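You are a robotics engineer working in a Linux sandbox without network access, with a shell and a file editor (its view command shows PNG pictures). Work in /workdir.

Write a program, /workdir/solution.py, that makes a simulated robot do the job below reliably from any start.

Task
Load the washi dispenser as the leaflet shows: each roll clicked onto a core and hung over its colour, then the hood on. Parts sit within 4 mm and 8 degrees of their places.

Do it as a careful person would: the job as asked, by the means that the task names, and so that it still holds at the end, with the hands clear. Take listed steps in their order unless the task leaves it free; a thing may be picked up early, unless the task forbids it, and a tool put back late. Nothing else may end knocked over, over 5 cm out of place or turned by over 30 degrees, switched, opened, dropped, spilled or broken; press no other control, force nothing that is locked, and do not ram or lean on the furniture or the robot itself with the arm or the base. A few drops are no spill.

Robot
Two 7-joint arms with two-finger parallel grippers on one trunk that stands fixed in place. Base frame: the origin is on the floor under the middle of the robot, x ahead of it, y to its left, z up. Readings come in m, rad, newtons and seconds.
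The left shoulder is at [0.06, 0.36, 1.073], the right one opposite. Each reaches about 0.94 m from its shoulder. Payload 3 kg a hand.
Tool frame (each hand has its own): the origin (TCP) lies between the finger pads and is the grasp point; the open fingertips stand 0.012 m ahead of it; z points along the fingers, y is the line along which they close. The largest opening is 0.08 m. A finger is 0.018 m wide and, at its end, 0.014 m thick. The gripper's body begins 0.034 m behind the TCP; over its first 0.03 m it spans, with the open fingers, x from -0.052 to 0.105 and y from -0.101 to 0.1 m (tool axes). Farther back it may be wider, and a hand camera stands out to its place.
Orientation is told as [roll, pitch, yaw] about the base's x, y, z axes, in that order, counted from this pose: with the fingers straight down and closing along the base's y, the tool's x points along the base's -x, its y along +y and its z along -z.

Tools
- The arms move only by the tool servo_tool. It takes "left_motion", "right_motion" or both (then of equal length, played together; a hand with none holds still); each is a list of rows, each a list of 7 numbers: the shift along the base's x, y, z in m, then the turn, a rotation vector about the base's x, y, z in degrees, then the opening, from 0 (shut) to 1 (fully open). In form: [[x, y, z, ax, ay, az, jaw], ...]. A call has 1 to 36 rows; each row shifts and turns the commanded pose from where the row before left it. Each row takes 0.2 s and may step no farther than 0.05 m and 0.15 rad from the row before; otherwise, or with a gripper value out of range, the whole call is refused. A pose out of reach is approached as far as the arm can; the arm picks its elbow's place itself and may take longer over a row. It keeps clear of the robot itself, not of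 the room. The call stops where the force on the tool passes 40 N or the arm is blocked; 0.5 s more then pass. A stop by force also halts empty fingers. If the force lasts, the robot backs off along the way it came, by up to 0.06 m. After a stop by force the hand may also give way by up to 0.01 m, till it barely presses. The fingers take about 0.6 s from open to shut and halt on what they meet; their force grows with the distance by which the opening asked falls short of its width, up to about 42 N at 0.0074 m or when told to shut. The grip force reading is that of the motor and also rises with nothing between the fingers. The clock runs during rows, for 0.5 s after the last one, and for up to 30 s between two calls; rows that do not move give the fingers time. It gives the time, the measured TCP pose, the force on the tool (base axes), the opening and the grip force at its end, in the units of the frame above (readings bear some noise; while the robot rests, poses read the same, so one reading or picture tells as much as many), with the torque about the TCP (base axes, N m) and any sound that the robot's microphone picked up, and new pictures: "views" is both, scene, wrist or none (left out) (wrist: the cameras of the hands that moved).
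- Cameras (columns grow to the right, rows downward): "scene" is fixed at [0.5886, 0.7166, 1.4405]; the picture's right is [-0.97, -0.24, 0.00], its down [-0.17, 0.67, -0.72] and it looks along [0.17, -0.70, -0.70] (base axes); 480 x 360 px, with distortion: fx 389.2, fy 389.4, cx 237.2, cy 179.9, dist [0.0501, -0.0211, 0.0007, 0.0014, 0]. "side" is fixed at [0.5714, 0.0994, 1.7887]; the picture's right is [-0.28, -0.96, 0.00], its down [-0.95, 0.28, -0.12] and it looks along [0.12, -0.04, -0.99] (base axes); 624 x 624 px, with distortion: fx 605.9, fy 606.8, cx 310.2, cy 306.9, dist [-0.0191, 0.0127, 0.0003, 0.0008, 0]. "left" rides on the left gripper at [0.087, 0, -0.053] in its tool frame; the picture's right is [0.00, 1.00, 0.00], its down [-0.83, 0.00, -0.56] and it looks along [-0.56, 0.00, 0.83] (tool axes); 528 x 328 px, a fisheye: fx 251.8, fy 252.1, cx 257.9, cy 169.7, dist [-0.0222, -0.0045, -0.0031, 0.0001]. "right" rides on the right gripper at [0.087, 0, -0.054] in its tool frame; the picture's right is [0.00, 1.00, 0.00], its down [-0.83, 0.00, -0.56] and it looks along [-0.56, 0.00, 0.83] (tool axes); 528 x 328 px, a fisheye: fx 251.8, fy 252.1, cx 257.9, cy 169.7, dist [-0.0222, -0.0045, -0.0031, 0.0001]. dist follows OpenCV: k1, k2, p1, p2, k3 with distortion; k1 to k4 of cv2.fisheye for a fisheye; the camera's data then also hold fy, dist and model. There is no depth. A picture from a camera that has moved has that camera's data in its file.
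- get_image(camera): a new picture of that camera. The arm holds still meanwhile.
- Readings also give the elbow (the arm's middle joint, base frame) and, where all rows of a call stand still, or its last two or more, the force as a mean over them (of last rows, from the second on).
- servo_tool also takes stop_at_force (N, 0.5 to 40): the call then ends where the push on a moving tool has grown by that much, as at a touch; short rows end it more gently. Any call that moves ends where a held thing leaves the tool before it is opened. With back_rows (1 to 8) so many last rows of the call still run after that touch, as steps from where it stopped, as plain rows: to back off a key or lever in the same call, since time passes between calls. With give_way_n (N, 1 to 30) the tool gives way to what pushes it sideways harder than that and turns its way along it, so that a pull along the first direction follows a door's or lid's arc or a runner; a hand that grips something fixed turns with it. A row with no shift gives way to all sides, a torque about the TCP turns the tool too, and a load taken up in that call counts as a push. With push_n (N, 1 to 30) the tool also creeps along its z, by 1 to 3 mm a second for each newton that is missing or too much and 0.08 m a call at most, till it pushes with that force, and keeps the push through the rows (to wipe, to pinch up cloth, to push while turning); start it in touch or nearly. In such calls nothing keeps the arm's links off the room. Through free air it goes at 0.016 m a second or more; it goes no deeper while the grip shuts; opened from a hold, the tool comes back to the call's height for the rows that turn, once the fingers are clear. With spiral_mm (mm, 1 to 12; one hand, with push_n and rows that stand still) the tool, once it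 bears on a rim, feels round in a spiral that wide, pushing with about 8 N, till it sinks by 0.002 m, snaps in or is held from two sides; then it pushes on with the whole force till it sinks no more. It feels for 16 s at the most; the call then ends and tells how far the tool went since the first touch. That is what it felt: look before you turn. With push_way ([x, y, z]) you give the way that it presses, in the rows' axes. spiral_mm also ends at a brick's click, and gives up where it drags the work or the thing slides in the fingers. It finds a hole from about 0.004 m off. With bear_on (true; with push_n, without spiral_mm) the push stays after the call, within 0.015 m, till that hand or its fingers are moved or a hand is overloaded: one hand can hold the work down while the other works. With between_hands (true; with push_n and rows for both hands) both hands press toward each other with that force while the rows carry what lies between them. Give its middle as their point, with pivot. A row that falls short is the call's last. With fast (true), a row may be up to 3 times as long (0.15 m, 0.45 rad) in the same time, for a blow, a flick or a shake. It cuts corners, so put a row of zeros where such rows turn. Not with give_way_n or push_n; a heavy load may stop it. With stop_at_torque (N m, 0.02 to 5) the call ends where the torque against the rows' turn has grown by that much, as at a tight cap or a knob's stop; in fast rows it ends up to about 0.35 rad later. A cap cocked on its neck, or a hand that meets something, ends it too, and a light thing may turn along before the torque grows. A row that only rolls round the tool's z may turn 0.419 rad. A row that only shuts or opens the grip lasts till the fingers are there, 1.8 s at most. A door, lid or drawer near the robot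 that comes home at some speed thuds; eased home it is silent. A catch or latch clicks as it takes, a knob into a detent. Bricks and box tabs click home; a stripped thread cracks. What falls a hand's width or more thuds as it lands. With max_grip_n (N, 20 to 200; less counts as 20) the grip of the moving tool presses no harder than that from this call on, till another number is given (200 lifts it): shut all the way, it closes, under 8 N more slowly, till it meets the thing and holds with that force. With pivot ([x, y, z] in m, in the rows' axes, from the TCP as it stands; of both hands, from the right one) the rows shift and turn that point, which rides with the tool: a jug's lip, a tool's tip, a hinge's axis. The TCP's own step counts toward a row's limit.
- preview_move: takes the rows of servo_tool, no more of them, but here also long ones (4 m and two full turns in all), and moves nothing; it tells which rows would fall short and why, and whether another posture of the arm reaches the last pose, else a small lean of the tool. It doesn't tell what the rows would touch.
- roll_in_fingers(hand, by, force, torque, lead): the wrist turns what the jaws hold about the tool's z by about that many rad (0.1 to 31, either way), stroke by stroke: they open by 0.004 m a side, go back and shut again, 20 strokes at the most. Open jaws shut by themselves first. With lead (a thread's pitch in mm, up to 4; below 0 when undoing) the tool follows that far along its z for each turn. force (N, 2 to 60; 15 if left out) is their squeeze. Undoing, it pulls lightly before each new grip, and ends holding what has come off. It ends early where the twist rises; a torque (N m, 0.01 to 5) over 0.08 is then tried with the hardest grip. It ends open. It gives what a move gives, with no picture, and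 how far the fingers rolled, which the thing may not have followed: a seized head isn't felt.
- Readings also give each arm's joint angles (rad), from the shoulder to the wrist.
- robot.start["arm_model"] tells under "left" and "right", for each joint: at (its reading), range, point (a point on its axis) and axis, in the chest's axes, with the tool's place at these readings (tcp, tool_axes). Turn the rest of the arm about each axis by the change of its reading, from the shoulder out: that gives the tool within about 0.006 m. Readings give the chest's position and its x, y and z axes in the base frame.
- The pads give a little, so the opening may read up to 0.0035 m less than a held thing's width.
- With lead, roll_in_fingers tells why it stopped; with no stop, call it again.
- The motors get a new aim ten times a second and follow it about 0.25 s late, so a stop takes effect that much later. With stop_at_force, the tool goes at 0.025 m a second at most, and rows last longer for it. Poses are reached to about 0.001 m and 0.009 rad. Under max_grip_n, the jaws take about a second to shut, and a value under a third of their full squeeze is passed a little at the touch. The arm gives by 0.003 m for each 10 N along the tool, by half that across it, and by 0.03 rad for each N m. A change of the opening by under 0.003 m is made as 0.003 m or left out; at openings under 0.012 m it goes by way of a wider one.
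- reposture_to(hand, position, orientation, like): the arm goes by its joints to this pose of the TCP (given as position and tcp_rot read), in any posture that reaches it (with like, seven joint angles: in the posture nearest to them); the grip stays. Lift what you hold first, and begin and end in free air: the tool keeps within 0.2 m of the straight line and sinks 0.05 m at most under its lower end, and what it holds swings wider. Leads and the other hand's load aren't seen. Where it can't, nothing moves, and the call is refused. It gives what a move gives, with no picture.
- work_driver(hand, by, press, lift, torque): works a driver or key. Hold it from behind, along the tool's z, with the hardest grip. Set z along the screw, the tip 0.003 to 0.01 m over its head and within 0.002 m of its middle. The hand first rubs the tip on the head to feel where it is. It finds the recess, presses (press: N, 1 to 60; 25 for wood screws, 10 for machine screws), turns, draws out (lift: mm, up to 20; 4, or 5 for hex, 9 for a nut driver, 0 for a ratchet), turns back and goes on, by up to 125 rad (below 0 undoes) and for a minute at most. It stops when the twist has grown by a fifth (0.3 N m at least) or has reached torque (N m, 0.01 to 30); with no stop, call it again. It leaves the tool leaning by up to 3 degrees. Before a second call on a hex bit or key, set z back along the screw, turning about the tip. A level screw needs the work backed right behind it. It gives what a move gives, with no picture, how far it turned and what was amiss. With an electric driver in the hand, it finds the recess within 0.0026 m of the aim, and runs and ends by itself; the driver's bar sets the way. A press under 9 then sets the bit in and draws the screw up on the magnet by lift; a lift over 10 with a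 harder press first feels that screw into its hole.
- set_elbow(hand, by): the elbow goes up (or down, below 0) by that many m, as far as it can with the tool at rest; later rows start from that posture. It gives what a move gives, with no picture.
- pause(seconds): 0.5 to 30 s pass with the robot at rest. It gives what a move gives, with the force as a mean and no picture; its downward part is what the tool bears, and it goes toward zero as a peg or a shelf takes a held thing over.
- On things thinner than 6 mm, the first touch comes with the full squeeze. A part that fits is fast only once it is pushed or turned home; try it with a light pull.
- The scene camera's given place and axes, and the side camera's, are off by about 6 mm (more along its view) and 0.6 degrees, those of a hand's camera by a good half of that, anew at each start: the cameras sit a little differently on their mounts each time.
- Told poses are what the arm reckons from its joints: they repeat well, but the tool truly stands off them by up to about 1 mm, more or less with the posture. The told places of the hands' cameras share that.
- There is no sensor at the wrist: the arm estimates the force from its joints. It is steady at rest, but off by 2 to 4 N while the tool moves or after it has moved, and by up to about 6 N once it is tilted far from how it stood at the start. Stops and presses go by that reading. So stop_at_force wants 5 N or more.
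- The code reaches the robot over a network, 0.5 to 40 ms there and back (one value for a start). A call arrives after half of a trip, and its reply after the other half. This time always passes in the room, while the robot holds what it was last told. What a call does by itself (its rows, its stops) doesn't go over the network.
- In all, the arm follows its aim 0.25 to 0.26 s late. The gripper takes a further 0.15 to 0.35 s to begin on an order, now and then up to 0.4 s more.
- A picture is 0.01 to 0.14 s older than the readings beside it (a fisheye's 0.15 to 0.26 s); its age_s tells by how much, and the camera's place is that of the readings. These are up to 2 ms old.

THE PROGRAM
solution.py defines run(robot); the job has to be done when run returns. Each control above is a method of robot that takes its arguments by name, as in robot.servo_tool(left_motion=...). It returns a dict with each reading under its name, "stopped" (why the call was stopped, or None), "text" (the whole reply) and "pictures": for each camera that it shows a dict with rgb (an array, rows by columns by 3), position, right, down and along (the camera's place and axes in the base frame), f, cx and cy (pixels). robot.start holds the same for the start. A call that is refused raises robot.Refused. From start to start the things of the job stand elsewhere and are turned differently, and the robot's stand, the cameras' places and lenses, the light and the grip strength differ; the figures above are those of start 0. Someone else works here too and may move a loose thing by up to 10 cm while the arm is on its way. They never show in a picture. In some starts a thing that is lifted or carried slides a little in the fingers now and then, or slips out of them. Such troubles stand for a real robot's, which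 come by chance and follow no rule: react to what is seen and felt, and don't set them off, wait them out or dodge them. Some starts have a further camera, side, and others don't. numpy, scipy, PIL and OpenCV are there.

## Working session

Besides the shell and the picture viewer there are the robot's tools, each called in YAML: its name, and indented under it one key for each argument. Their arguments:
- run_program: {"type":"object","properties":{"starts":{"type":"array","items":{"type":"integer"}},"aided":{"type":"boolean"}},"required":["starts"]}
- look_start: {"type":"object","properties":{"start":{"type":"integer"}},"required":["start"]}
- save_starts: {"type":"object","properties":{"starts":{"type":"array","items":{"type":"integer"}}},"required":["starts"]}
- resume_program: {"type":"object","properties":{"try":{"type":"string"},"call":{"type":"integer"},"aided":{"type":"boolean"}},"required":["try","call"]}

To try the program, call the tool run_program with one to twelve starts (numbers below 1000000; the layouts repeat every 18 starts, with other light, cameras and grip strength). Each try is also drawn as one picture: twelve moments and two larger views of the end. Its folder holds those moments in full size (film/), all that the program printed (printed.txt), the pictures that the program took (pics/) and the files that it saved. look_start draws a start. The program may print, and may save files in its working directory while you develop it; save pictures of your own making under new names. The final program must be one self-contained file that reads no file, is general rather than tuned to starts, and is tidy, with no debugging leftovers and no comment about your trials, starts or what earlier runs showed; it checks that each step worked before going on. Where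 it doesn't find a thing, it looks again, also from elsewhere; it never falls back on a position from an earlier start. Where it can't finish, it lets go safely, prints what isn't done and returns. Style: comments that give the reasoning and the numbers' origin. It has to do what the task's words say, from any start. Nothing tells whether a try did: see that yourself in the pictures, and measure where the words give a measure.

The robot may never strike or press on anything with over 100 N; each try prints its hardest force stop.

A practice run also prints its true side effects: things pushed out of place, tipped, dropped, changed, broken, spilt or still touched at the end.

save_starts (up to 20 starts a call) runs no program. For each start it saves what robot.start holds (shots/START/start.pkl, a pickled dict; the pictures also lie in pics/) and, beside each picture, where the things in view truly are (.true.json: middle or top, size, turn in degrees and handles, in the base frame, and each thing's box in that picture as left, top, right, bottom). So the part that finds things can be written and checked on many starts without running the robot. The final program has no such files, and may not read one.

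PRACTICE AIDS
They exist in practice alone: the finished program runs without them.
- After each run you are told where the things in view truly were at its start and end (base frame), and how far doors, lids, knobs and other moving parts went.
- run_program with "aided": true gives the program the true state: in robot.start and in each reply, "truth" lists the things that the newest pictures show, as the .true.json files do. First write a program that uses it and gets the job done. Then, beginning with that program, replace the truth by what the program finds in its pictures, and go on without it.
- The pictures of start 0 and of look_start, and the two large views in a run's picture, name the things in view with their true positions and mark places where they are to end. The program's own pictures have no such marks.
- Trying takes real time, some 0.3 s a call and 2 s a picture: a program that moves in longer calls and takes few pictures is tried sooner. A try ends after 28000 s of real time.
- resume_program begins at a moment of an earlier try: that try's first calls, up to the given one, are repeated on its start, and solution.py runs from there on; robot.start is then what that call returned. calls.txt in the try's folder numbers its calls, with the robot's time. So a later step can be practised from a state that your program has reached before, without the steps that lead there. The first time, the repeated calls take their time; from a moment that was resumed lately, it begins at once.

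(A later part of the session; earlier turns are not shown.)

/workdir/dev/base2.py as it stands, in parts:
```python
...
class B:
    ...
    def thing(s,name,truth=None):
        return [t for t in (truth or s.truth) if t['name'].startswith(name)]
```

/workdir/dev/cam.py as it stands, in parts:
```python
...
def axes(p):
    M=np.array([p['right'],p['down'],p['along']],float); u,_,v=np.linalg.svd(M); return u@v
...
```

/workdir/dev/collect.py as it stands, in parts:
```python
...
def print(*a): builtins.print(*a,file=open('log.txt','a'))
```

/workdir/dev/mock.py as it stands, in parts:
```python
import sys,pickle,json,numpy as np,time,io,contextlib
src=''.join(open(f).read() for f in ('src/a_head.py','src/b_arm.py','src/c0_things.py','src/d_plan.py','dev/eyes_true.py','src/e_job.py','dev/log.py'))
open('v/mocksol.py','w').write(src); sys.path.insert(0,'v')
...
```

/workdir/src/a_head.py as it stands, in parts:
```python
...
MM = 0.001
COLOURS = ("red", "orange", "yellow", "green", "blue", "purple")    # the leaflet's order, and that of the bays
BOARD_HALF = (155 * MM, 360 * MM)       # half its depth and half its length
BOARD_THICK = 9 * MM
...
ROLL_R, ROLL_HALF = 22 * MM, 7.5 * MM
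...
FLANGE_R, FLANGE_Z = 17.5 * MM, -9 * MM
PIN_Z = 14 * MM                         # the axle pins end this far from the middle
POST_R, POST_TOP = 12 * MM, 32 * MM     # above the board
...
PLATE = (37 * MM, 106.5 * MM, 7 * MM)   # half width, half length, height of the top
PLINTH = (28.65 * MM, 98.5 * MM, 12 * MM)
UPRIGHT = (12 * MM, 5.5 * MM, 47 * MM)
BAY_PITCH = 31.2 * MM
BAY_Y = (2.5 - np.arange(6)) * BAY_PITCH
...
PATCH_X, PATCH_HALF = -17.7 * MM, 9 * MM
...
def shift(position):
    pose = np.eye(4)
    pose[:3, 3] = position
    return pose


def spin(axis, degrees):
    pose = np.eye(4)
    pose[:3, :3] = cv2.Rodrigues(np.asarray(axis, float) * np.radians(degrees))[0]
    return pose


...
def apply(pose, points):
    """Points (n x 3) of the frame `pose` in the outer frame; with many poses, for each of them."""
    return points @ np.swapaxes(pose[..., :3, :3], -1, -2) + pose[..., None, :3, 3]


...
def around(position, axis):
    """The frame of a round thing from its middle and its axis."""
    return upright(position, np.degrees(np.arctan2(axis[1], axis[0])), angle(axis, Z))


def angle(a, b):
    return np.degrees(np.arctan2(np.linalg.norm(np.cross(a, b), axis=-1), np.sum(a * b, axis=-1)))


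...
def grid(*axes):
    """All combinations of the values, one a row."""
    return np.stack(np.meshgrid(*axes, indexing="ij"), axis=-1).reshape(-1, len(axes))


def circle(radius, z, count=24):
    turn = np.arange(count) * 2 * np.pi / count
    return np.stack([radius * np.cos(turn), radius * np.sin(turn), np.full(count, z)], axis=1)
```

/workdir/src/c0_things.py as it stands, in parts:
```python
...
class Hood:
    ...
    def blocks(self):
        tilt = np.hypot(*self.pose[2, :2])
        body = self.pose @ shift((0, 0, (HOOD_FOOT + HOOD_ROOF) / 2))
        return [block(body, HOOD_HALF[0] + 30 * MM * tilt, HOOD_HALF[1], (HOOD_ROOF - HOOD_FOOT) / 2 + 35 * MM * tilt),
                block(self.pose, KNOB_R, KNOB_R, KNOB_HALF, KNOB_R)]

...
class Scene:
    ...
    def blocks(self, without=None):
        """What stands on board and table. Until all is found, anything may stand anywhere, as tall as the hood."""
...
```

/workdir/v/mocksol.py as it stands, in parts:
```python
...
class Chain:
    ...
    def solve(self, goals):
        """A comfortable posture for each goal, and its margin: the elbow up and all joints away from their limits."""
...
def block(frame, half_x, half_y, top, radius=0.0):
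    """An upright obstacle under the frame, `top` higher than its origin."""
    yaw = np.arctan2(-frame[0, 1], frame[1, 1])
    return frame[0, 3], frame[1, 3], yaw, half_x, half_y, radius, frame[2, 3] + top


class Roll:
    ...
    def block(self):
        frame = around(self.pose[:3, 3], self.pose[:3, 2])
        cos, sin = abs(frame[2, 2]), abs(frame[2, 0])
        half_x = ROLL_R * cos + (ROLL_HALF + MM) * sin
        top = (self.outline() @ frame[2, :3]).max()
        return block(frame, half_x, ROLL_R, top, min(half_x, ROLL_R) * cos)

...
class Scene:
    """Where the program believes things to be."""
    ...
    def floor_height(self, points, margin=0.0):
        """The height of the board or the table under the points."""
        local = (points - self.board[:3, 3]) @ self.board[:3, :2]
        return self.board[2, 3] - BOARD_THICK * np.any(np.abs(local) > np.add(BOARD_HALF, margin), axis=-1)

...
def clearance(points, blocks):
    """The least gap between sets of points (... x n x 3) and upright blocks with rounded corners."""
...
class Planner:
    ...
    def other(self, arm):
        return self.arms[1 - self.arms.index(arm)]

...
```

View /workdir/v/m.png

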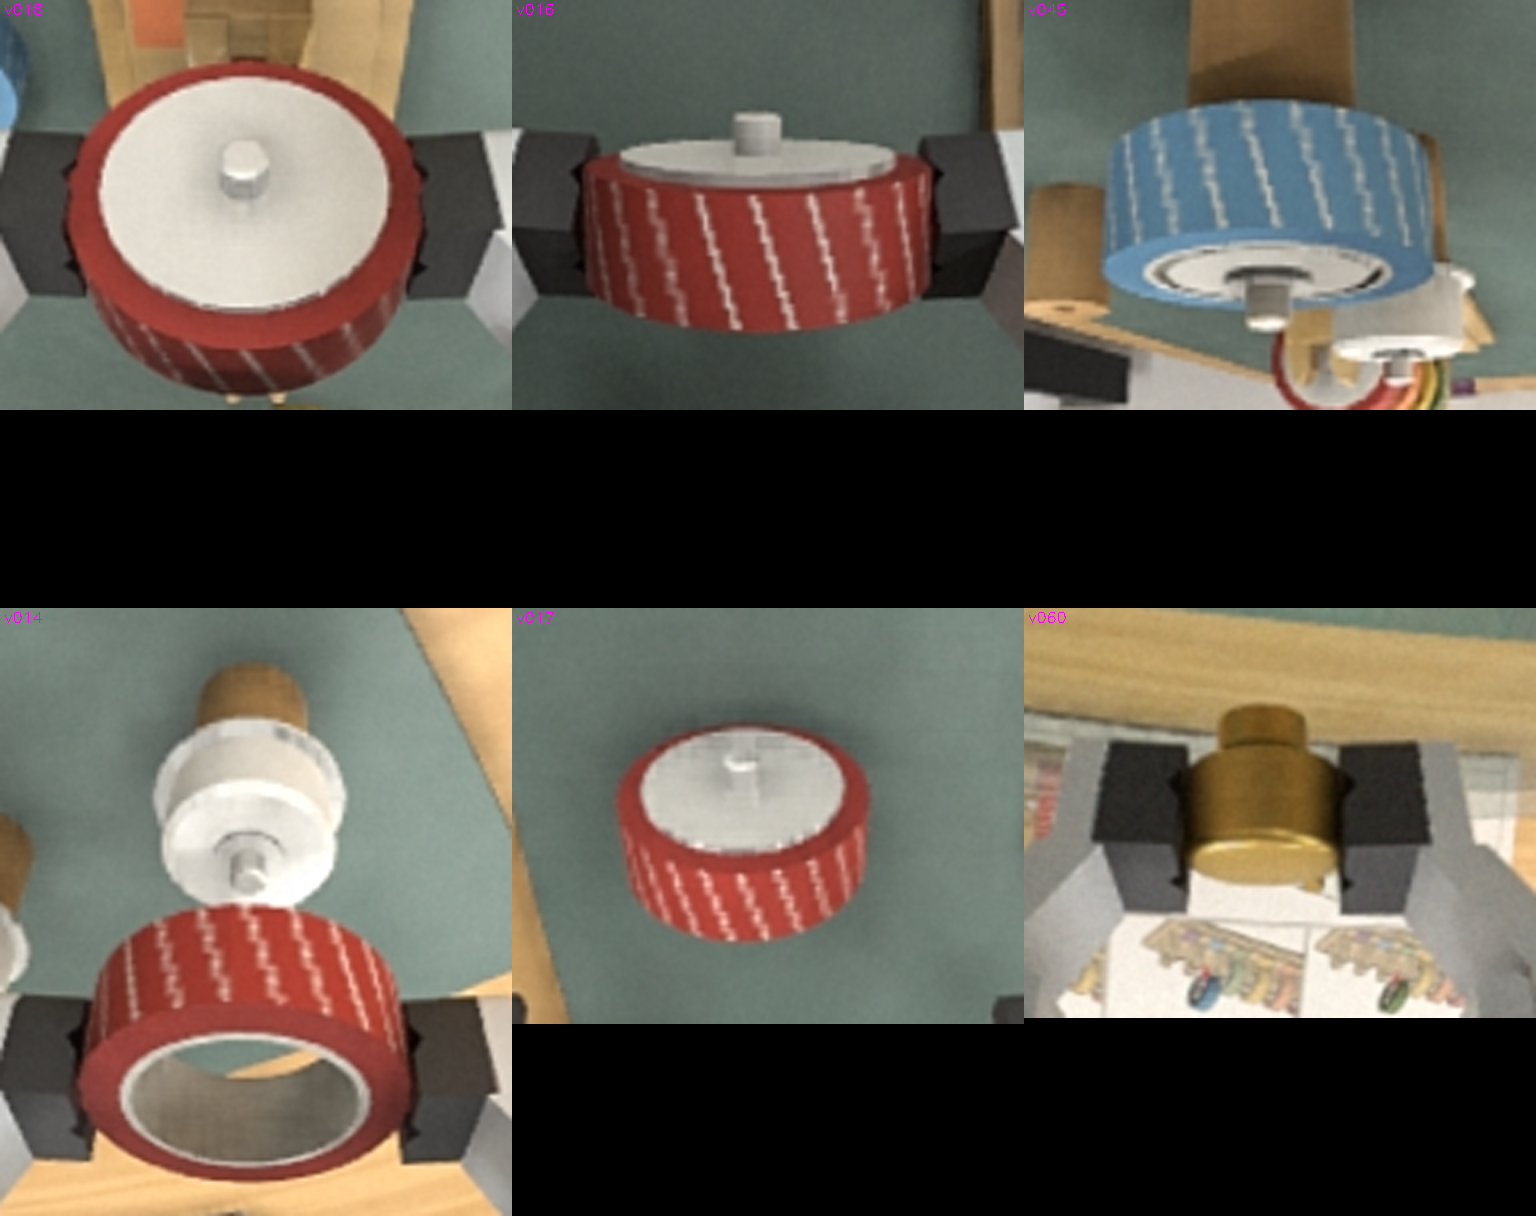

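View /workdir/v/m2.png

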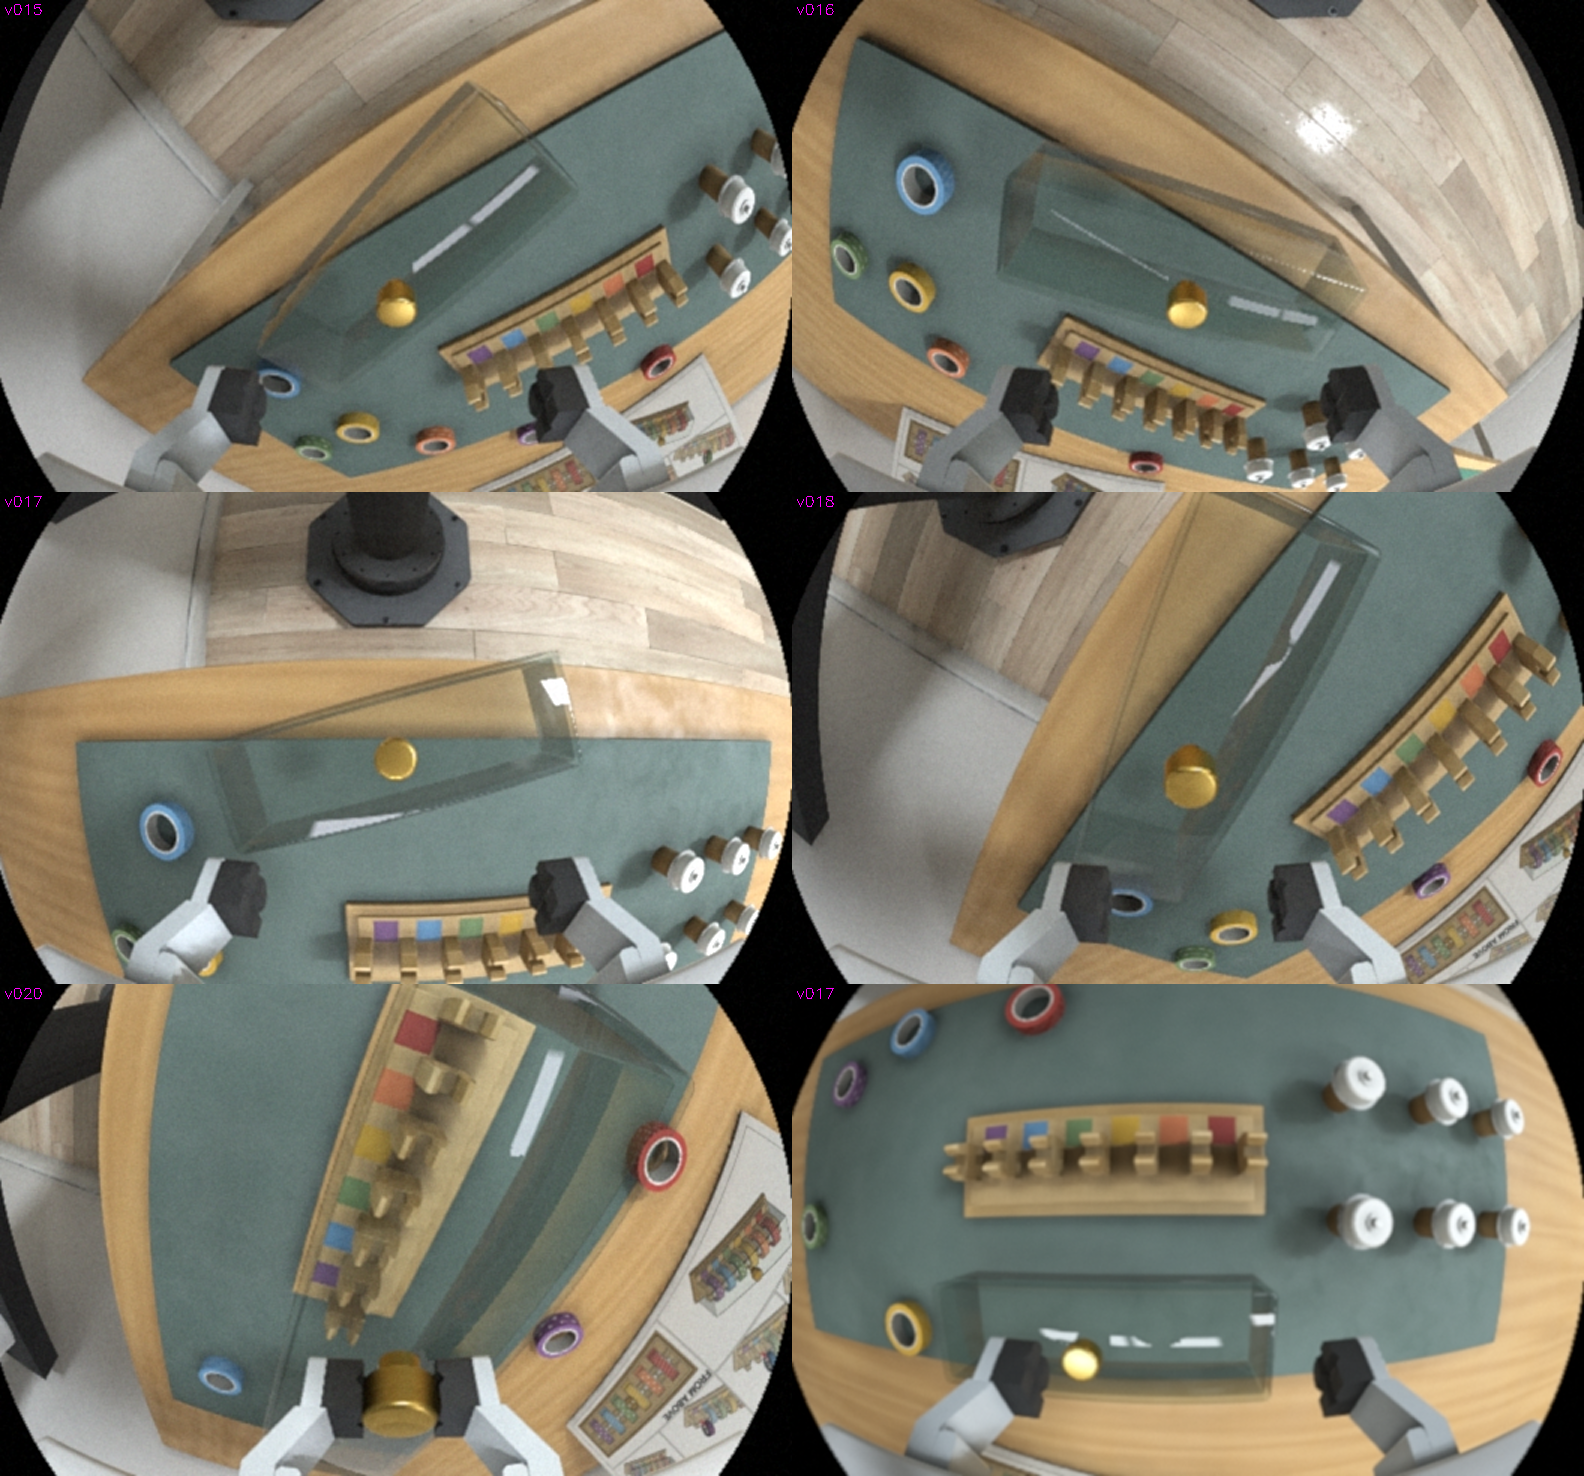

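```bash
cd /workdir && cat > src/e_vision.py <<'E'
# ---------------------------------------------------------------------------------------------------------------------
# Pictures: what colour a pixel is, where an outline runs, and the pose that puts the outline there
# ---------------------------------------------------------------------------------------------------------------------
# log(R/G) and log(B/G) of the materials under white light, read from pictures of them. The hood's knob is "yellow".
CHROMA = {"white": (0, 0), "board": (-0.125, -0.06), "wood": (0.165, -0.335),
          "red": (0.68, -0.085), "orange": (0.42, -0.32), "yellow": (0.17, -0.68),
          "green": (-0.155, -0.29), "blue": (-0.305, 0.18), "purple": (0.245, 0.28)}


class View:
    """One picture of a hand camera."""

    def __init__(self, arm, picture):
        self.arm, self.tool, self.lens = arm, arm.pose, picture
        self.rgb = cv2.GaussianBlur(picture["rgb"].astype(np.float32), (0, 0), 0.6)
        # The lens lights a circle of 1.05 rad about its axis; within it, the fingers hide what lies behind them.
        self.clear = np.zeros(self.rgb.shape[:2], np.float32)
        cv2.circle(self.clear, (round(picture["cx"]), round(picture["cy"])), round(0.99 * picture["f"]), 1, -1)
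        self.clear[:2] = self.clear[-18:] = 0
        for side in (-1, 1):
            pad = grid((-10, 10), (-1, 18), (13.5, -14))
            link = grid((-14, 14), (14, 38), (-8, -36))
            for finger in (pad, link):
                self.cover(apply(self.tool, (finger * MM + arm.width / 2 * Y) * (1, side, 1)))
        self.balance()

    def cover(self, points):
        """Marks what these points surround as hidden."""
        cv2.fillConvexPoly(self.clear, cv2.convexHull(self.project(points).round().astype(np.int32)), 0)

    def balance(self):
        """Takes the camera's colour cast out. `shares` then tells how well each pixel fits each material."""
        log = np.log(self.rgb * self.arm.gains + 4)
        chroma = log[..., ::2] - log[..., 1:2]
        fits = []
        for own in np.float32(list(CHROMA.values())):
            # Glare pales a colour and shade deepens it, by about a third; its hue stays.
            depth = np.clip(chroma @ own / (own @ own + 1e-9), 0.72, 1.4)
            fits.append(np.exp(-np.sum((chroma - depth[..., None] * own) ** 2, axis=-1) / (2 * 0.06 ** 2)))
        self.shares = dict(zip(CHROMA, fits / (np.sum(fits, axis=0) + 0.01)))

    @property
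    def camera(self):
        return self.tool @ self.arm.mount

    def project(self, points, camera=None):
        """The pixels of points, by OpenCV's fisheye model."""
        camera = self.camera if camera is None else camera
        local = (points - camera[:3, 3]) @ camera[:3, :3]
        off_axis = np.hypot(local[..., 0], local[..., 1]) + 1e-12
        theta = np.minimum(np.arctan2(off_axis, local[..., 2]), 1.5)
        scale = theta * np.polyval([*self.lens["dist"][::-1], 1], theta ** 2) / off_axis
        return local[..., :2] * scale[..., None] * (self.lens["f"], self.lens["fy"]) + (self.lens["cx"], self.lens["cy"])

    @staticmethod
    def read(layer, pixels):
        """The values of a picture-sized layer at the pixels (at least two axes of them); 0 outside."""
        where = pixels.reshape(len(pixels), -1, 2).astype(np.float32)
        return cv2.remap(layer, where, None, cv2.INTER_LINEAR).reshape(pixels.shape[:-1] + layer.shape[2:])

    def shows(self, points, blocks=()):
        """Which of the points are in the picture and behind neither the hand nor any of the blocks."""
        shown = self.read(self.clear, self.project(points)[None])[0] > 0.99
        if blocks:
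            sight = unit(self.camera[:3, 3] - points)[:, None] * np.arange(2, 90, 4)[:, None] * MM
            shown &= clearance(points[:, None] + sight, blocks) > 0
        return shown

    def scale(self, point):
        """The length that one pixel spans at the point."""
        return np.linalg.norm(point - self.camera[:3, 3]) / self.lens["f"]


@dataclass
class Part:
    """A convex part of a thing. Its outline has the material on one side and something else on the other."""
    corners: np.ndarray
    material: str
    side: int = 1               # 1: the material lies inside the outline, -1: outside
    faces: int = 0              # 1 or -1: seen only from the side of the thing's +z or -z

    def outline(self, eye, spacing):
        """Points on the outline as seen from `eye`, the way along it and the way toward the material."""
        rays = self.corners - eye
        frame = around(eye, unit(rays).mean(axis=0))
        local = rays @ frame[:3, :3]
        ring = self.corners[cv2.convexHull(np.float32(1e3 * local[:, :2] / local[:, 2:]), returnPoints=False).ravel()]
        steps = np.roll(ring, -1, axis=0) - ring
        ends = np.cumsum(np.linalg.norm(steps, axis=1))
        count = int(np.clip(ends[-1] / spacing, 12, 200))
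        at = (np.arange(count) + 0.5) * ends[-1] / count
        index = np.searchsorted(ends, at)
        along = unit(steps[index])
        points = ring[index] + steps[index] - along * (ends[index] - at)[:, None]
        return points, along, self.side * unit(np.cross(points - eye, along))


def outlines(parts, view, pose, spacing):
    """(part, points, along, inward) in the base frame for the parts that face the camera; `spacing` in pixels."""
    eye = (view.camera[:3, 3] - pose[:3, 3]) @ pose[:3, :3]
    for part in parts:
        if part.faces * (eye[2] - part.corners[0, 2]) >= 0:
            points, along, inward = part.outline(eye, spacing * view.scale(pose[:3, 3]))
            yield part, apply(pose, points), along @ pose[:3, :3].T, inward @ pose[:3, :3].T


def scan(parts, views, poses, shifts, gap):
    """Tries each pose at each shift. Returns the mean contrast across the outlines and the pose where it is highest.

    The two sides of an outline are read `gap` away from it, so that is how finely the tries have to be spaced.
    """
    scores = np.zeros((len(poses), len(shifts)))
    for score, pose in zip(scores, poses):
        count = 0
        for view in views:
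            for part, points, _, inward in outlines(parts, view, pose, 9):
                inner, outer = (view.project(points + side * gap * inward + shifts[:, None]) for side in (1, -1))
                share = view.shares[part.material]
                score += np.sum((view.read(share, inner) - view.read(share, outer)) * view.read(view.clear, outer), axis=1)
                count += len(points)
        score /= count
    pose, offset = np.unravel_index(scores.argmax(), scores.shape)
    return scores.max(), shift(shifts[offset]) @ poses[pose]


@dataclass
class Edges:
    """Where one view shows the outline of a thing: each point of the thing lies on a line normal . pixel = level."""
    view: View
    points: np.ndarray      # in the thing's frame
    normals: np.ndarray
    levels: np.ndarray
    shown: int              # how many points of the outline were in sight, found or not ...
    total: int              # ... and how many it has

    def misses(self, pose, camera=None):
        return np.sum(self.view.project(apply(pose, self.points), camera) * self.normals, axis=1) - self.levels


def find_edges(parts, view, pose, reach, blocks):
    """Looks across the outline, `reach` pixels either way, for the sharpest change of colour where the material ends."""
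    across = np.arange(-reach - 2, reach + 2.1, 0.5)
    found, shown, total = [np.empty((0, 6))], 0, 0
    for part, points, along, inward in outlines(parts, view, pose, 3.5):
        total += len(points)
        points, along, inward = (each[view.shows(points, blocks)] for each in (points, along, inward))
        if not len(points):
            continue
        shown += len(points)
        pixels = view.project(points)
        tangents = unit(view.project(points + 1e-4 * along) - pixels)
        normals = tangents[:, ::-1] * (1, -1)
        normals *= np.sign(np.sum(normals * (view.project(points + 1e-4 * inward) - pixels), axis=1))[:, None]
        strip = (pixels[:, None, None] + normals[:, None, None] * across[:, None, None]
                 + tangents[:, None, None] * np.array([[-1.2], [0], [1.2]]))
        colour, share = (view.read(layer, strip).mean(axis=2) for layer in (view.rgb ** GAMMA, view.shares[part.material]))
        change = np.linalg.norm(colour[:, 4:-2] - colour[:, 2:-4], axis=-1)     # one sample more than `ends` each way
        ends = np.clip(share[:, 8:] - share[:, :-8], 0, 0.6)
        peaks = (change[:, 1:-1] >= change[:, :-2]) & (change[:, 1:-1] > change[:, 2:])
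        rating = peaks * (ends > 0.2) * ends * change[:, 1:-1] * np.exp(-0.5 * (across[4:-4] / reach) ** 2)
        rows = np.flatnonzero(rating.max(axis=1) > 0)
        best = rating[rows].argmax(axis=1)
        before, peak, after = (change[rows, best + step] for step in range(3))
        offset = across[best + 4] + 0.25 * (before - after) / (before - 2 * peak + after)   # the top of a parabola
        found.append(np.column_stack([(points[rows] - pose[:3, 3]) @ pose[:3, :3], normals[rows],
                                      np.sum(pixels[rows] * normals[rows], axis=1) + offset]))
    found = np.vstack(found)
    return Edges(view, found[:, :3], found[:, 3:5], found[:, 5], shown, total)

GAMMA=1.0

def nudge(change):
    """A small motion: a shift in m and a rotation vector in degrees."""
    pose = shift(change[:3])
    pose[:3, :3] = cv2.Rodrigues(np.radians(change[3:]))[0]
    return pose


def settle(misses, values, tolerance):
    """Gauss-Newton steps toward values that make the misses (pixels) small. Each value is in units of its own prior
    spread about 0; a miss counts less and less past `tolerance`, as it is then likely another thing's edge."""
    for _ in range(3):
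        now = misses(values)
        slopes = np.array([misses(values + step) - now for step in 1e-3 * np.eye(len(values))]) / 1e-3
        weighted = slopes / (tolerance ** 2 + now ** 2 + now ** 4 / (4 * tolerance ** 2))
        values = values - np.linalg.solve(weighted @ slopes.T + np.eye(len(values)), weighted @ now + values)
    return values


@dataclass
class Sighting:
    pose: np.ndarray
    agreement: float        # the share of the outline in sight that was found where the pose has it
    sight: float            # the share of the outline that was in sight


def fit(parts, views, guess, spread, blocks=(), reaches=(4, 3, 2, 1.5), finder=find_edges):
    """Refines a pose. `spread` says how far it may be off along (mm) and about (degrees) each of its own axes."""
    spread = np.multiply(spread, (MM, MM, MM, 1, 1, 1))
    values = np.zeros(6)

    def misses(trial):
        return np.concatenate([each.misses(guess @ nudge(trial * spread)) for each in edges])

    for reach in reaches:
        edges = [finder(parts, view, guess @ nudge(values * spread), reach, blocks) for view in views]
        values = settle(misses, values, 0.4 * reach)
    shown = sum(each.shown for each in edges)
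    return Sighting(guess @ nudge(values * spread), np.sum(np.abs(misses(values)) < 1.2) / max(shown, 1),
                    shown / sum(each.total for each in edges))


E
python3 - <<'E'
s=open('/workdir/src/a_head.py').read()
s=s.replace('''def angle(a, b):''','''def unit(vectors):
    return vectors / (np.linalg.norm(vectors, axis=-1, keepdims=True) + 1e-12)


def angle(a, b):''')
open('/workdir/src/a_head.py','w').write(s)
E
git mv 2>/dev/null; mv src/e_job.py src/g_job.py; mv src/c0_things.py src/c_things.py; sed -i 's/c0_things/c_things/; s/e_job/g_job/' dev/mock.py
cat > dev/vis.py <<'E'
import sys,glob,pickle,json,os,time
for _f in ('a_head','b_arm','c_things','d_plan','e_vision','f_eyes'):
    if os.path.exists(f'src/{_f}.py'): exec(compile(open(f'src/{_f}.py').read(),f'src/{_f}.py','exec'))
np.set_printoptions(suppress=True,linewidth=200)
def load(f): return pickle.load(open(f,'rb'))
def told(p):
    T=shift(p['position']); T[:3,:3]=Rotation.from_matrix(np.transpose([p['right'],p['down'],p['along']])).as_matrix(); return T
class FArm:
    def __init__(s,side): s.side=side; s.mount=None; s.gains=np.ones(3,np.float32)
def mkview(d,arms):
    a=arms[d['cam']]; a.pose=d['tool']; a.width=d['width']
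    if a.mount is None: a.mount=np.linalg.inv(a.pose)@told(d['pic'])
    v=View(a,d['pic']); v.d=d; return v
def truth(d,name):
    t=[t for t in d['truth'] if t['name'].startswith(name)]
    return t[0] if t else None
def canvas(v,sc=2):
    im=v.lens['rgb'][...,::-1].copy(); im[v.clear<0.5]=(im[v.clear<0.5]*0.6+(60,0,60)).astype(np.uint8)
    return cv2.resize(im,None,fx=sc,fy=sc,interpolation=cv2.INTER_CUBIC)
def dots(im,px,col,sc=2,r=1):
    for p in px: cv2.circle(im,(int((p[0]+.5)*sc*8-4),int((p[1]+.5)*sc*8-4)),r*8,col,-1,cv2.LINE_AA,3)
def draw(im,v,parts,pose,sc=2,blocks=()):
    for part,P,_,inw in outlines(parts,v,pose,3.5):
        s=v.shows(P,blocks); dots(im,v.project(P[s]),(255,0,255),sc); dots(im,v.project(P[~s]),(0,0,0),sc)
def sheet(ims,cols,out='v/m.png'):
    H=max(i.shape[0] for i in ims); W=max(i.shape[1] for i in ims)
    ims=[np.pad(i,((0,H-i.shape[0]),(0,W-i.shape[1]),(0,0))) for i in ims]
    while len(ims)%cols: ims.append(ims[0]*0)
    cv2.imwrite(out,np.vstack([np.hstack(ims[i:i+cols]) for i in range(0,len(ims),cols)]))
PAL=dict(white=(255,255,255),board=(60,70,60),wood=(70,110,140),red=(0,0,255),orange=(0,140,255),yellow=(0,255,255),green=(0,220,0),blue=(255,140,0),purple=(220,0,180))
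def classes(v): return sum(v.shares[k][...,None]*np.array(c) for k,c in PAL.items()).clip(0,255).astype(np.uint8)
E
cat > v/t.py <<'E'
exec(open('dev/vis.py').read())
ims=[]
for run,ns in (('006_start2',(4,18,37)),('009_start30',(3,9,20)),('009_start35',(5,10,13))):
    arms={s:FArm(s) for s in('left','right')}
    D=[load(f) for f in sorted(glob.glob(f'runs/{run}/v*.pkl'))]
    b=[truth(d,'loading') for d in D if truth(d,'loading')][0]['centre']
    for d in D[:2]:
        v=mkview(d,arms); P=grid(np.arange(-.14,.14,.01)+b[0],np.arange(-.34,.34,.01)+b[1],(0.749,)); P=P[v.shows(P)]
        m=np.median(v.read(v.rgb,v.project(P)[None])[0],0); v.arm.gains=np.float32(np.exp([-.125,0,-.06])*m[1]/m)
    for n in ns:
        t=time.time(); v=mkview(D[n-1],arms); t=time.time()-t; ims+=[canvas(v,1),classes(v)]
print(t)
sheet(ims,3+1)
im=cv2.imread('v/m.png'); cv2.imwrite('v/m.png',cv2.resize(im,None,fx=.85,fy=.85,interpolation=cv2.INTER_AREA))
E
python3 v/t.py
```

```text
0.03951263427734375
```

View /workdir/v/m.png

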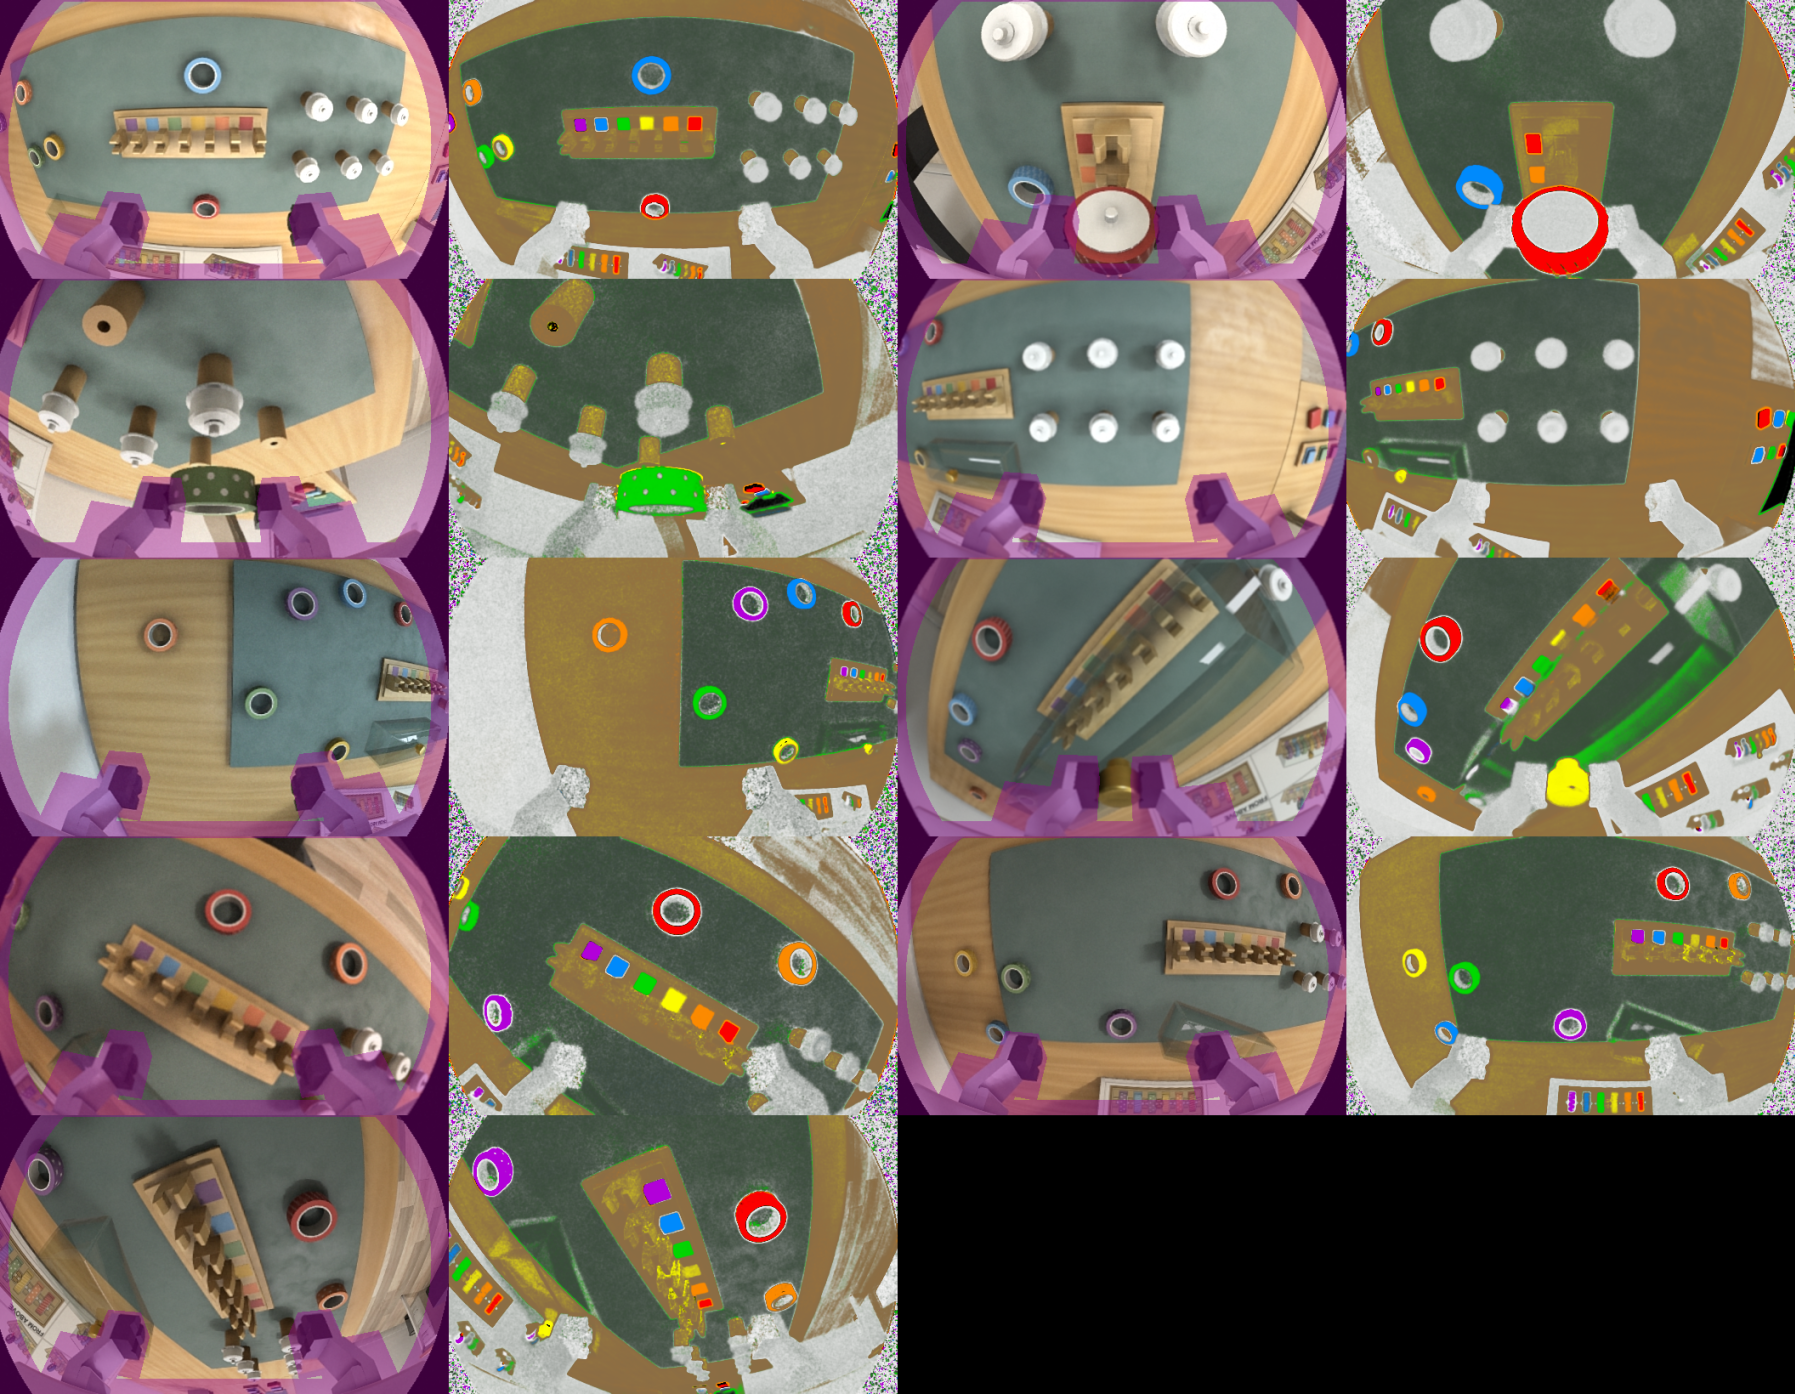

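```bash
cd /workdir && sed -i 's/0.72, 1.4)/0.72, 1.8)/' src/e_vision.py && cat > src/f_eyes.py <<'E'
# ---------------------------------------------------------------------------------------------------------------------
# Finding the things
# ---------------------------------------------------------------------------------------------------------------------
def drum(radius, *heights):
    return np.vstack([circle(radius, z, 48) for z in heights])


def span(half, step):
    """Values about `step` apart from -half to half, 0 among them."""
    return np.linspace(-half, half, 2 * round(half / step) + 1)


BOARD_PARTS = [Part(grid(np.array([-1, 1]) * BOARD_HALF[0], np.array([-1, 1]) * BOARD_HALF[1], (0, -BOARD_THICK)), "wood", -1)]
DISPENSER_PARTS = [Part(grid((-PLATE[0], PLATE[0]), (-PLATE[1], PLATE[1]), PLATE[2:]), "wood")] + [
    Part(grid((-PATCH_HALF, PATCH_HALF), (-PATCH_HALF, PATCH_HALF), (0,)) + (PATCH_X, y, PLINTH[2]), colour)
    for colour, y in zip(COLOURS, BAY_Y)]
CORE_PARTS = [Part(drum(HUB_R, -ROLL_HALF, HUB_TOP), "white"), Part(drum(FLANGE_R, FLANGE_Z, -ROLL_HALF), "white")]


class Eyes:
    """Keeps the scene up to date from the hand cameras' pictures."""

    def __init__(self, robot, arms, scene):
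        self.robot, self.arms, self.scene = robot, arms, scene

    def find_board(self, views):
        """The board is the rectangle of its size that has wood all round it. Its colour sets the white balance."""
        middle = shift((0.6, 0.0, 0.75))
        shifts = grid(span(0.27, 0.012), span(0.24, 0.012), span(0.09, 0.03))
        _, pose = scan(BOARD_PARTS, views, [middle], shifts, 14 * MM)
        turns = [pose @ spin(Z, yaw) for yaw in span(12, 1.5)]
        _, pose = scan(BOARD_PARTS, views, turns, grid(*[span(0.02, 0.005)] * 3), 7 * MM)
        for view in views:
            points = apply(pose, grid(span(0.9 * BOARD_HALF[0], 0.01), span(0.9 * BOARD_HALF[1], 0.01), (0,)))
            seen = np.median(view.read(view.rgb, view.project(points[view.shows(points)])[None])[0], axis=0)
            view.arm.gains = np.float32(np.exp(np.insert(CHROMA["board"], 1, 0)) * seen[1] / seen)
            view.balance()
        found = fit(BOARD_PARTS, views, pose, (10, 10, 10, 0, 0, 2))
        self.scene.board = found.pose
        return found

    def peaks(self, views, material, height, size, count):
        """The places at that height over the board where the views agree most on a patch of the material."""
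        step = 4 * MM
        xs, ys = span(0.28, step), span(0.58, step)
        points = apply(self.scene.board, grid(xs, ys, (height,))).reshape(len(xs), len(ys), 3)
        votes, weights = 0, 0
        for view in views:
            pixels = view.project(points)
            weight = view.read(view.clear, pixels) * (0.3 / np.linalg.norm(points - view.camera[:3, 3], axis=-1)) ** 3
            votes, weights = votes + weight * view.read(view.shares[material], pixels), weights + weight
        votes = votes / (weights + 0.05)
        if material == "wood":      # the table is wood as well
            votes *= self.scene.floor_height(points, -10 * MM) == self.scene.board[2, 3]
        votes = cv2.GaussianBlur(votes, (0, 0), size / step)
        tops = (votes == cv2.dilate(votes, np.ones((9, 9)))) & (votes > 0.05)
        return points[tops][np.argsort(-votes[tops])[:count]]

    def find_dispenser(self, views):
        for point in self.peaks(views, "wood", PLATE[2], 45 * MM, 1):
            place = shift(point - self.scene.board[:3, 3] - PLATE[2] * Z) @ self.scene.board
            turns = [place @ spin(Z, half + yaw) for half in (0, 180) for yaw in span(40, 4)]
            near = sorted(views, key=lambda view: view.scale(point))[:4]
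            return scan(DISPENSER_PARTS, near, turns, grid(span(0.03, 0.005), span(0.04, 0.005), (0,)), 5 * MM)

    def calibrate(self, views, guess):
        """Finds how the cameras truly sit on the hands, from views of the dispenser with the hands turned and leaned."""
        own = [UPRIGHTS(guess)]
        edges = []
        for view in views:
            _, pose = scan(DISPENSER_PARTS, [view], [guess], grid(span(0.012, 0.002), span(0.012, 0.002), (0,)), 2.5 * MM)
            found = fit(DISPENSER_PARTS, [view], pose, (3, 3, 5, 1, 1, 2), [UPRIGHTS(pose)])
            if found.agreement > 0.4 and found.sight > 0.3:
                edges.append(find_edges(DISPENSER_PARTS, view, found.pose, 1.5, [UPRIGHTS(found.pose)]))
        told = [arm.mount for arm in self.arms]
        spreads = np.array([(5, 5, 5, 0, 0, 2)] + [(3, 3, 3, 0.4, 0.4, 0.4)] * 2 + [TOOLN] * len(edges))
        spreads = spreads * (MM, MM, MM, 1, 1, 1)

        def misses(values):
            dispenser, *others = (nudge(each) for each in values.reshape(-1, 6) * spreads)
            mounts = {arm: mount @ change for arm, mount, change in zip(self.arms, told, others)}
            return np.concatenate([each.misses(guess @ dispenser, each.view.tool @ error @ mounts[each.view.arm])
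                                   for each, error in zip(edges, others[2:])])

        values = np.zeros(spreads.size)
        for tolerance in (10, 3, TOL):
            values = settle(misses, values, tolerance)
        self.debug=(misses(values),values.reshape(-1, 6) * spreads,edges)
        dispenser, *others = (nudge(each) for each in values.reshape(-1, 6) * spreads)
        for arm, mount, change in zip(self.arms, told, others):
            arm.mount = mount @ change
        self.scene.dispenser = guess @ dispenser

TOOLN=(0.4, 0.4, 0.4, 0.08, 0.08, 0.08); TOL=0.8
def UPRIGHTS(pose): return block(pose, UPRIGHT[0], 3 * BAY_PITCH + UPRIGHT[1], UPRIGHT[2])
E
sed -i 's/^PIN_Z = 14/HUB_R, HUB_TOP = 14.7 * MM, 8 * MM\nPIN_Z = 14/' src/a_head.py
cat >> dev/vis.py <<'E'
RUNS=[r for r in sorted(glob.glob('runs/006_*')+glob.glob('runs/009_*')) if len(glob.glob(r+'/v*.pkl'))>10]
def begin(run):
    arms={s:FArm(s) for s in('left','right')}; D=[load(f) for f in sorted(glob.glob(f'{run}/v*.pkl'))]
    eyes=Eyes(None,list(arms.values()),Scene()); over=[mkview(d,arms) for d in D[:2]]
    f=eyes.find_board(over); return arms,D,eyes,over,f
def first(D,name): return [truth(d,name) for d in D if truth(d,name)][0]
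def yawof(T): return np.degrees(np.arctan2(-T[0,1],T[1,1]))
E
cat > v/t.py <<'E'
exec(open('dev/vis.py').read())
for k in sys.argv[1:]: exec(k)
E=[]
for run in RUNS:
    t=time.time(); arms,D,eyes,over,f=begin(run); b=np.array([*first(D,'loading')['centre'][:2],0.749]); t1=time.time()
    V=[mkview(d,arms) for d in D[2:] if 'survey' in d['tag']]
    s,g=eyes.find_dispenser(V); t2=time.time()
    eyes.calibrate(V,g); m,val,edges=eyes.debug; P=eyes.scene.dispenser
    E.append((P[:3,3]-b)*1000)
    print(run[5:],'board',((f.pose[:3,3]-b)*1000).round(0),'%.1f a%.2f'%(yawof(f.pose),f.agreement),'scan %.2f'%s,((g[:3,3]-b)*1000).round(0),'%.0f'%yawof(g),'| disp',E[-1].round(1),'%.2f'%yawof(P),len(edges),'rms %.2f'%np.sqrt(np.mean(m[abs(m)<1.5]**2)),'L',(val[1]*[1e3,1e3,1e3,1,1,1]).round(1),'R',(val[2]*[1e3,1e3,1e3,1,1,1]).round(1),'t %.1f %.1f %.1f'%(t1-t,t2-t1,time.time()-t2))
print(np.mean(E,0).round(2),np.std(E,0).round(2))
E
python3 v/t.py
```

```text
006_start0 board [-0.  1.  3.] -0.2 a0.71 scan 0.83 [-1.  1.  3.] -0 | disp [-0.3  0.5  0.2] 0.05 10 rms 0.33 L [ 0.8 -1.   3.   0.2 -0.2 -0.1] R [-2.4  1.4 -0.1 -0.4  0.2  0.1] t 1.1 1.4 0.9
006_start1 board [-3. -4. -3.] 0.1 a0.87 scan 0.81 [ 0. -0. -3.] 0 | disp [ 0.5  0.2 -0.3] -0.09 10 rms 0.33 L [ 3.9  1.5 -2.6 -0.2 -0.1  0.2] R [ 0.4  1.9  2.5 -0.2  0.1  0.1] t 1.1 1.4 0.8
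006_start2 board [-0. -5. -3.] -0.0 a0.80 scan 0.68 [-1. -1. -3.] -0 | disp [-0.4 -0.1  0.2] -0.09 10 rms 0.33 L [ 2.  -1.1 -3.7 -0.2  0.1  0.3] R [ 4.3  0.8 -0.7 -0.3  0.   0.1] t 1.0 1.4 0.8
006_start3 board [-2.  1. -1.] 0.1 a0.81 scan 0.82 [-3.  1. -1.] 0 | disp [-0.3 -0.3  0.1] -0.06 10 rms 0.31 L [ 1.3  0.7 -0.2 -0.1 -0.2  0.1] R [-1.4 -0.3  0.1 -0.3 -0.2  0.5] t 1.0 1.3 0.8
006_start4 board [-3.  4.  1.] -0.2 a0.86 scan 0.59 [-4. -1.  1.] -0 | disp [-0.2  0.2 -2.8] 0.04 10 rms 0.30 L [-1.4 -3.3  6.4 -0.6 -0.1  0. ] R [-5.7  0.2  4.  -0.4 -0.   0.1] t 1.0 1.4 0.8
006_start5 board [ -4.   5. -11.] -0.2 a0.49 scan 0.47 [  3.   2. -11.] -0 | disp [ 0.1 -0.1 -0.4] -0.05 10 rms 0.30 L [ 1.7  2.7  0.2 -0.4 -0.2 -0.4] R [ 5.8 -1.2  1.7 -0.   0.2 -0.4] t 1.1 1.4 0.8
009_start24 board [-3.  3.  3.] -0.1 a0.70 scan 0.67 [ 1. -1.  3.] -0 | disp [ 0.3  0.3 -0.5] -0.09 12 rms 0.28 L [ 0.7 -0.7 -0.7 -0.1  0.1 -0.2] R [-3.7  1.5  7.5 -0.1 -0.2 -0.2] t 1.0 1.5 1.1
009_start25 board [0. 0. 7.] 0.2 a0.75 scan 0.76 [-1.  0.  7.] 0 | disp [ 0.1  0.5 -0.4] 0.05 12 rms 0.29 L [-1.2 -4.3  5.3 -0.2  0.1  0.5] R [ 3.3 -1.7 -2.8 -0.4 -0.1  0.1] t 1.0 1.5 1.1
009_start26 board [ 1. -3.  0.] -0.0 a0.81 scan 0.80 [0. 1. 0.] -0 | disp [ 0.1  0.2 -0.4] 0.02 12 rms 0.32 L [-2.7 -5.7  0.8 -0.5  0.7  0.3] R [ 2.7 -1.4  0.5 -0.  -0.  -0.2] t 1.1 1.5 1.1
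009_start27 board [-0. -1. -6.] 0.0 a0.61 scan 0.82 [-3. -2. -6.] 0 | disp [ 0.1  0.4 -0.7] -0.05 12 rms 0.29 L [ 1.2  3.1 -4.2 -0.   0.1 -0.5] R [ 2.1 -2.7  2.7 -0.2  0.2  0.1] t 1.1 1.5 1.1
009_start28 board [-1.  2. -1.] -0.4 a0.74 scan 0.80 [ 2.  2. -1.] -0 | disp [ 0.1  0.3 -0.5] 0.02 12 rms 0.29 L [-1.9 -3.4  0.8 -0.2 -0.2  0.1] R [-2.9  1.3 -0.8 -0.1  0.  -0.1] t 1.1 1.5 1.1
009_start29 board [-3. -1. -3.] -0.0 a0.93 scan 0.85 [-0.  3. -3.] -0 | disp [ 0.6  0.9 -0.5] -0.01 12 rms 0.30 L [-0.5  1.5 -1.9 -0.3  0.2  0. ] R [-0.4  2.  -3.4 -0.2  0.2 -0.1] t 1.0 1.5 1.2
009_start30 board [-1. -2.  1.] 0.3 a0.82 scan 0.78 [2. 2. 1.] 0 | disp [ 0.2  0.  -2.4] -0.17 12 rms 0.33 L [-1.7  0.6  3.6 -0.2  0.1  0.4] R [ 2.7 -3.6  2.3 -0.1 -0.1  0.1] t 1.0 1.5 1.1
009_start31 board [ 5. -1. -1.] 0.2 a0.51 scan 0.82 [-0. -2. -1.] 0 | disp [-0.2  0.7 -0.7] 0.06 12 rms 0.35 L [ 1.5 -1.7 -2.1  0.3 -0.1  0.4] R [-0.7 -0.8 -0.6 -0.2  0.2  0. ] t 1.0 1.5 1.1
009_start33 board [-3.  4. -2.] -0.2 a0.73 scan 0.74 [-4. -0. -2.] -0 | disp [ 0.2  0.1 -0.2] -0.06 12 rms 0.27 L [ 1.7  1.3 -6.3 -0.2  0.1 -0. ] R [-3.7  1.4  3.2 -0.5 -0.3 -0.3] t 1.0 1.4 1.0
009_start34 board [-5. -1.  5.] 0.4 a0.74 scan 0.81 [-1. -1.  5.] 0 | disp [-0.3  0.3 -1.4] 0.01 12 rms 0.29 L [-0.7  1.3  9.1 -0.3  0.2 -0.3] R [-0.8 -1.1  4.2 -0.   0.1 -0.1] t 1.0 1.4 1.1
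009_start35 board [-3. -0.  4.] -0.5 a0.81 scan 0.68 [-4. -1.  4.] -1 | disp [ 0.2  0.3 -0.6] -0.04 12 rms 0.33 L [ 3.1 -1.5  7.9 -0.1 -0.  -0.3] R [-0.4  2.6  2.1 -0.2 -0.3 -0.1] t 1.0 1.5 1.1
[ 0.04  0.25 -0.66] [0.28 0.28 0.8 ]
```

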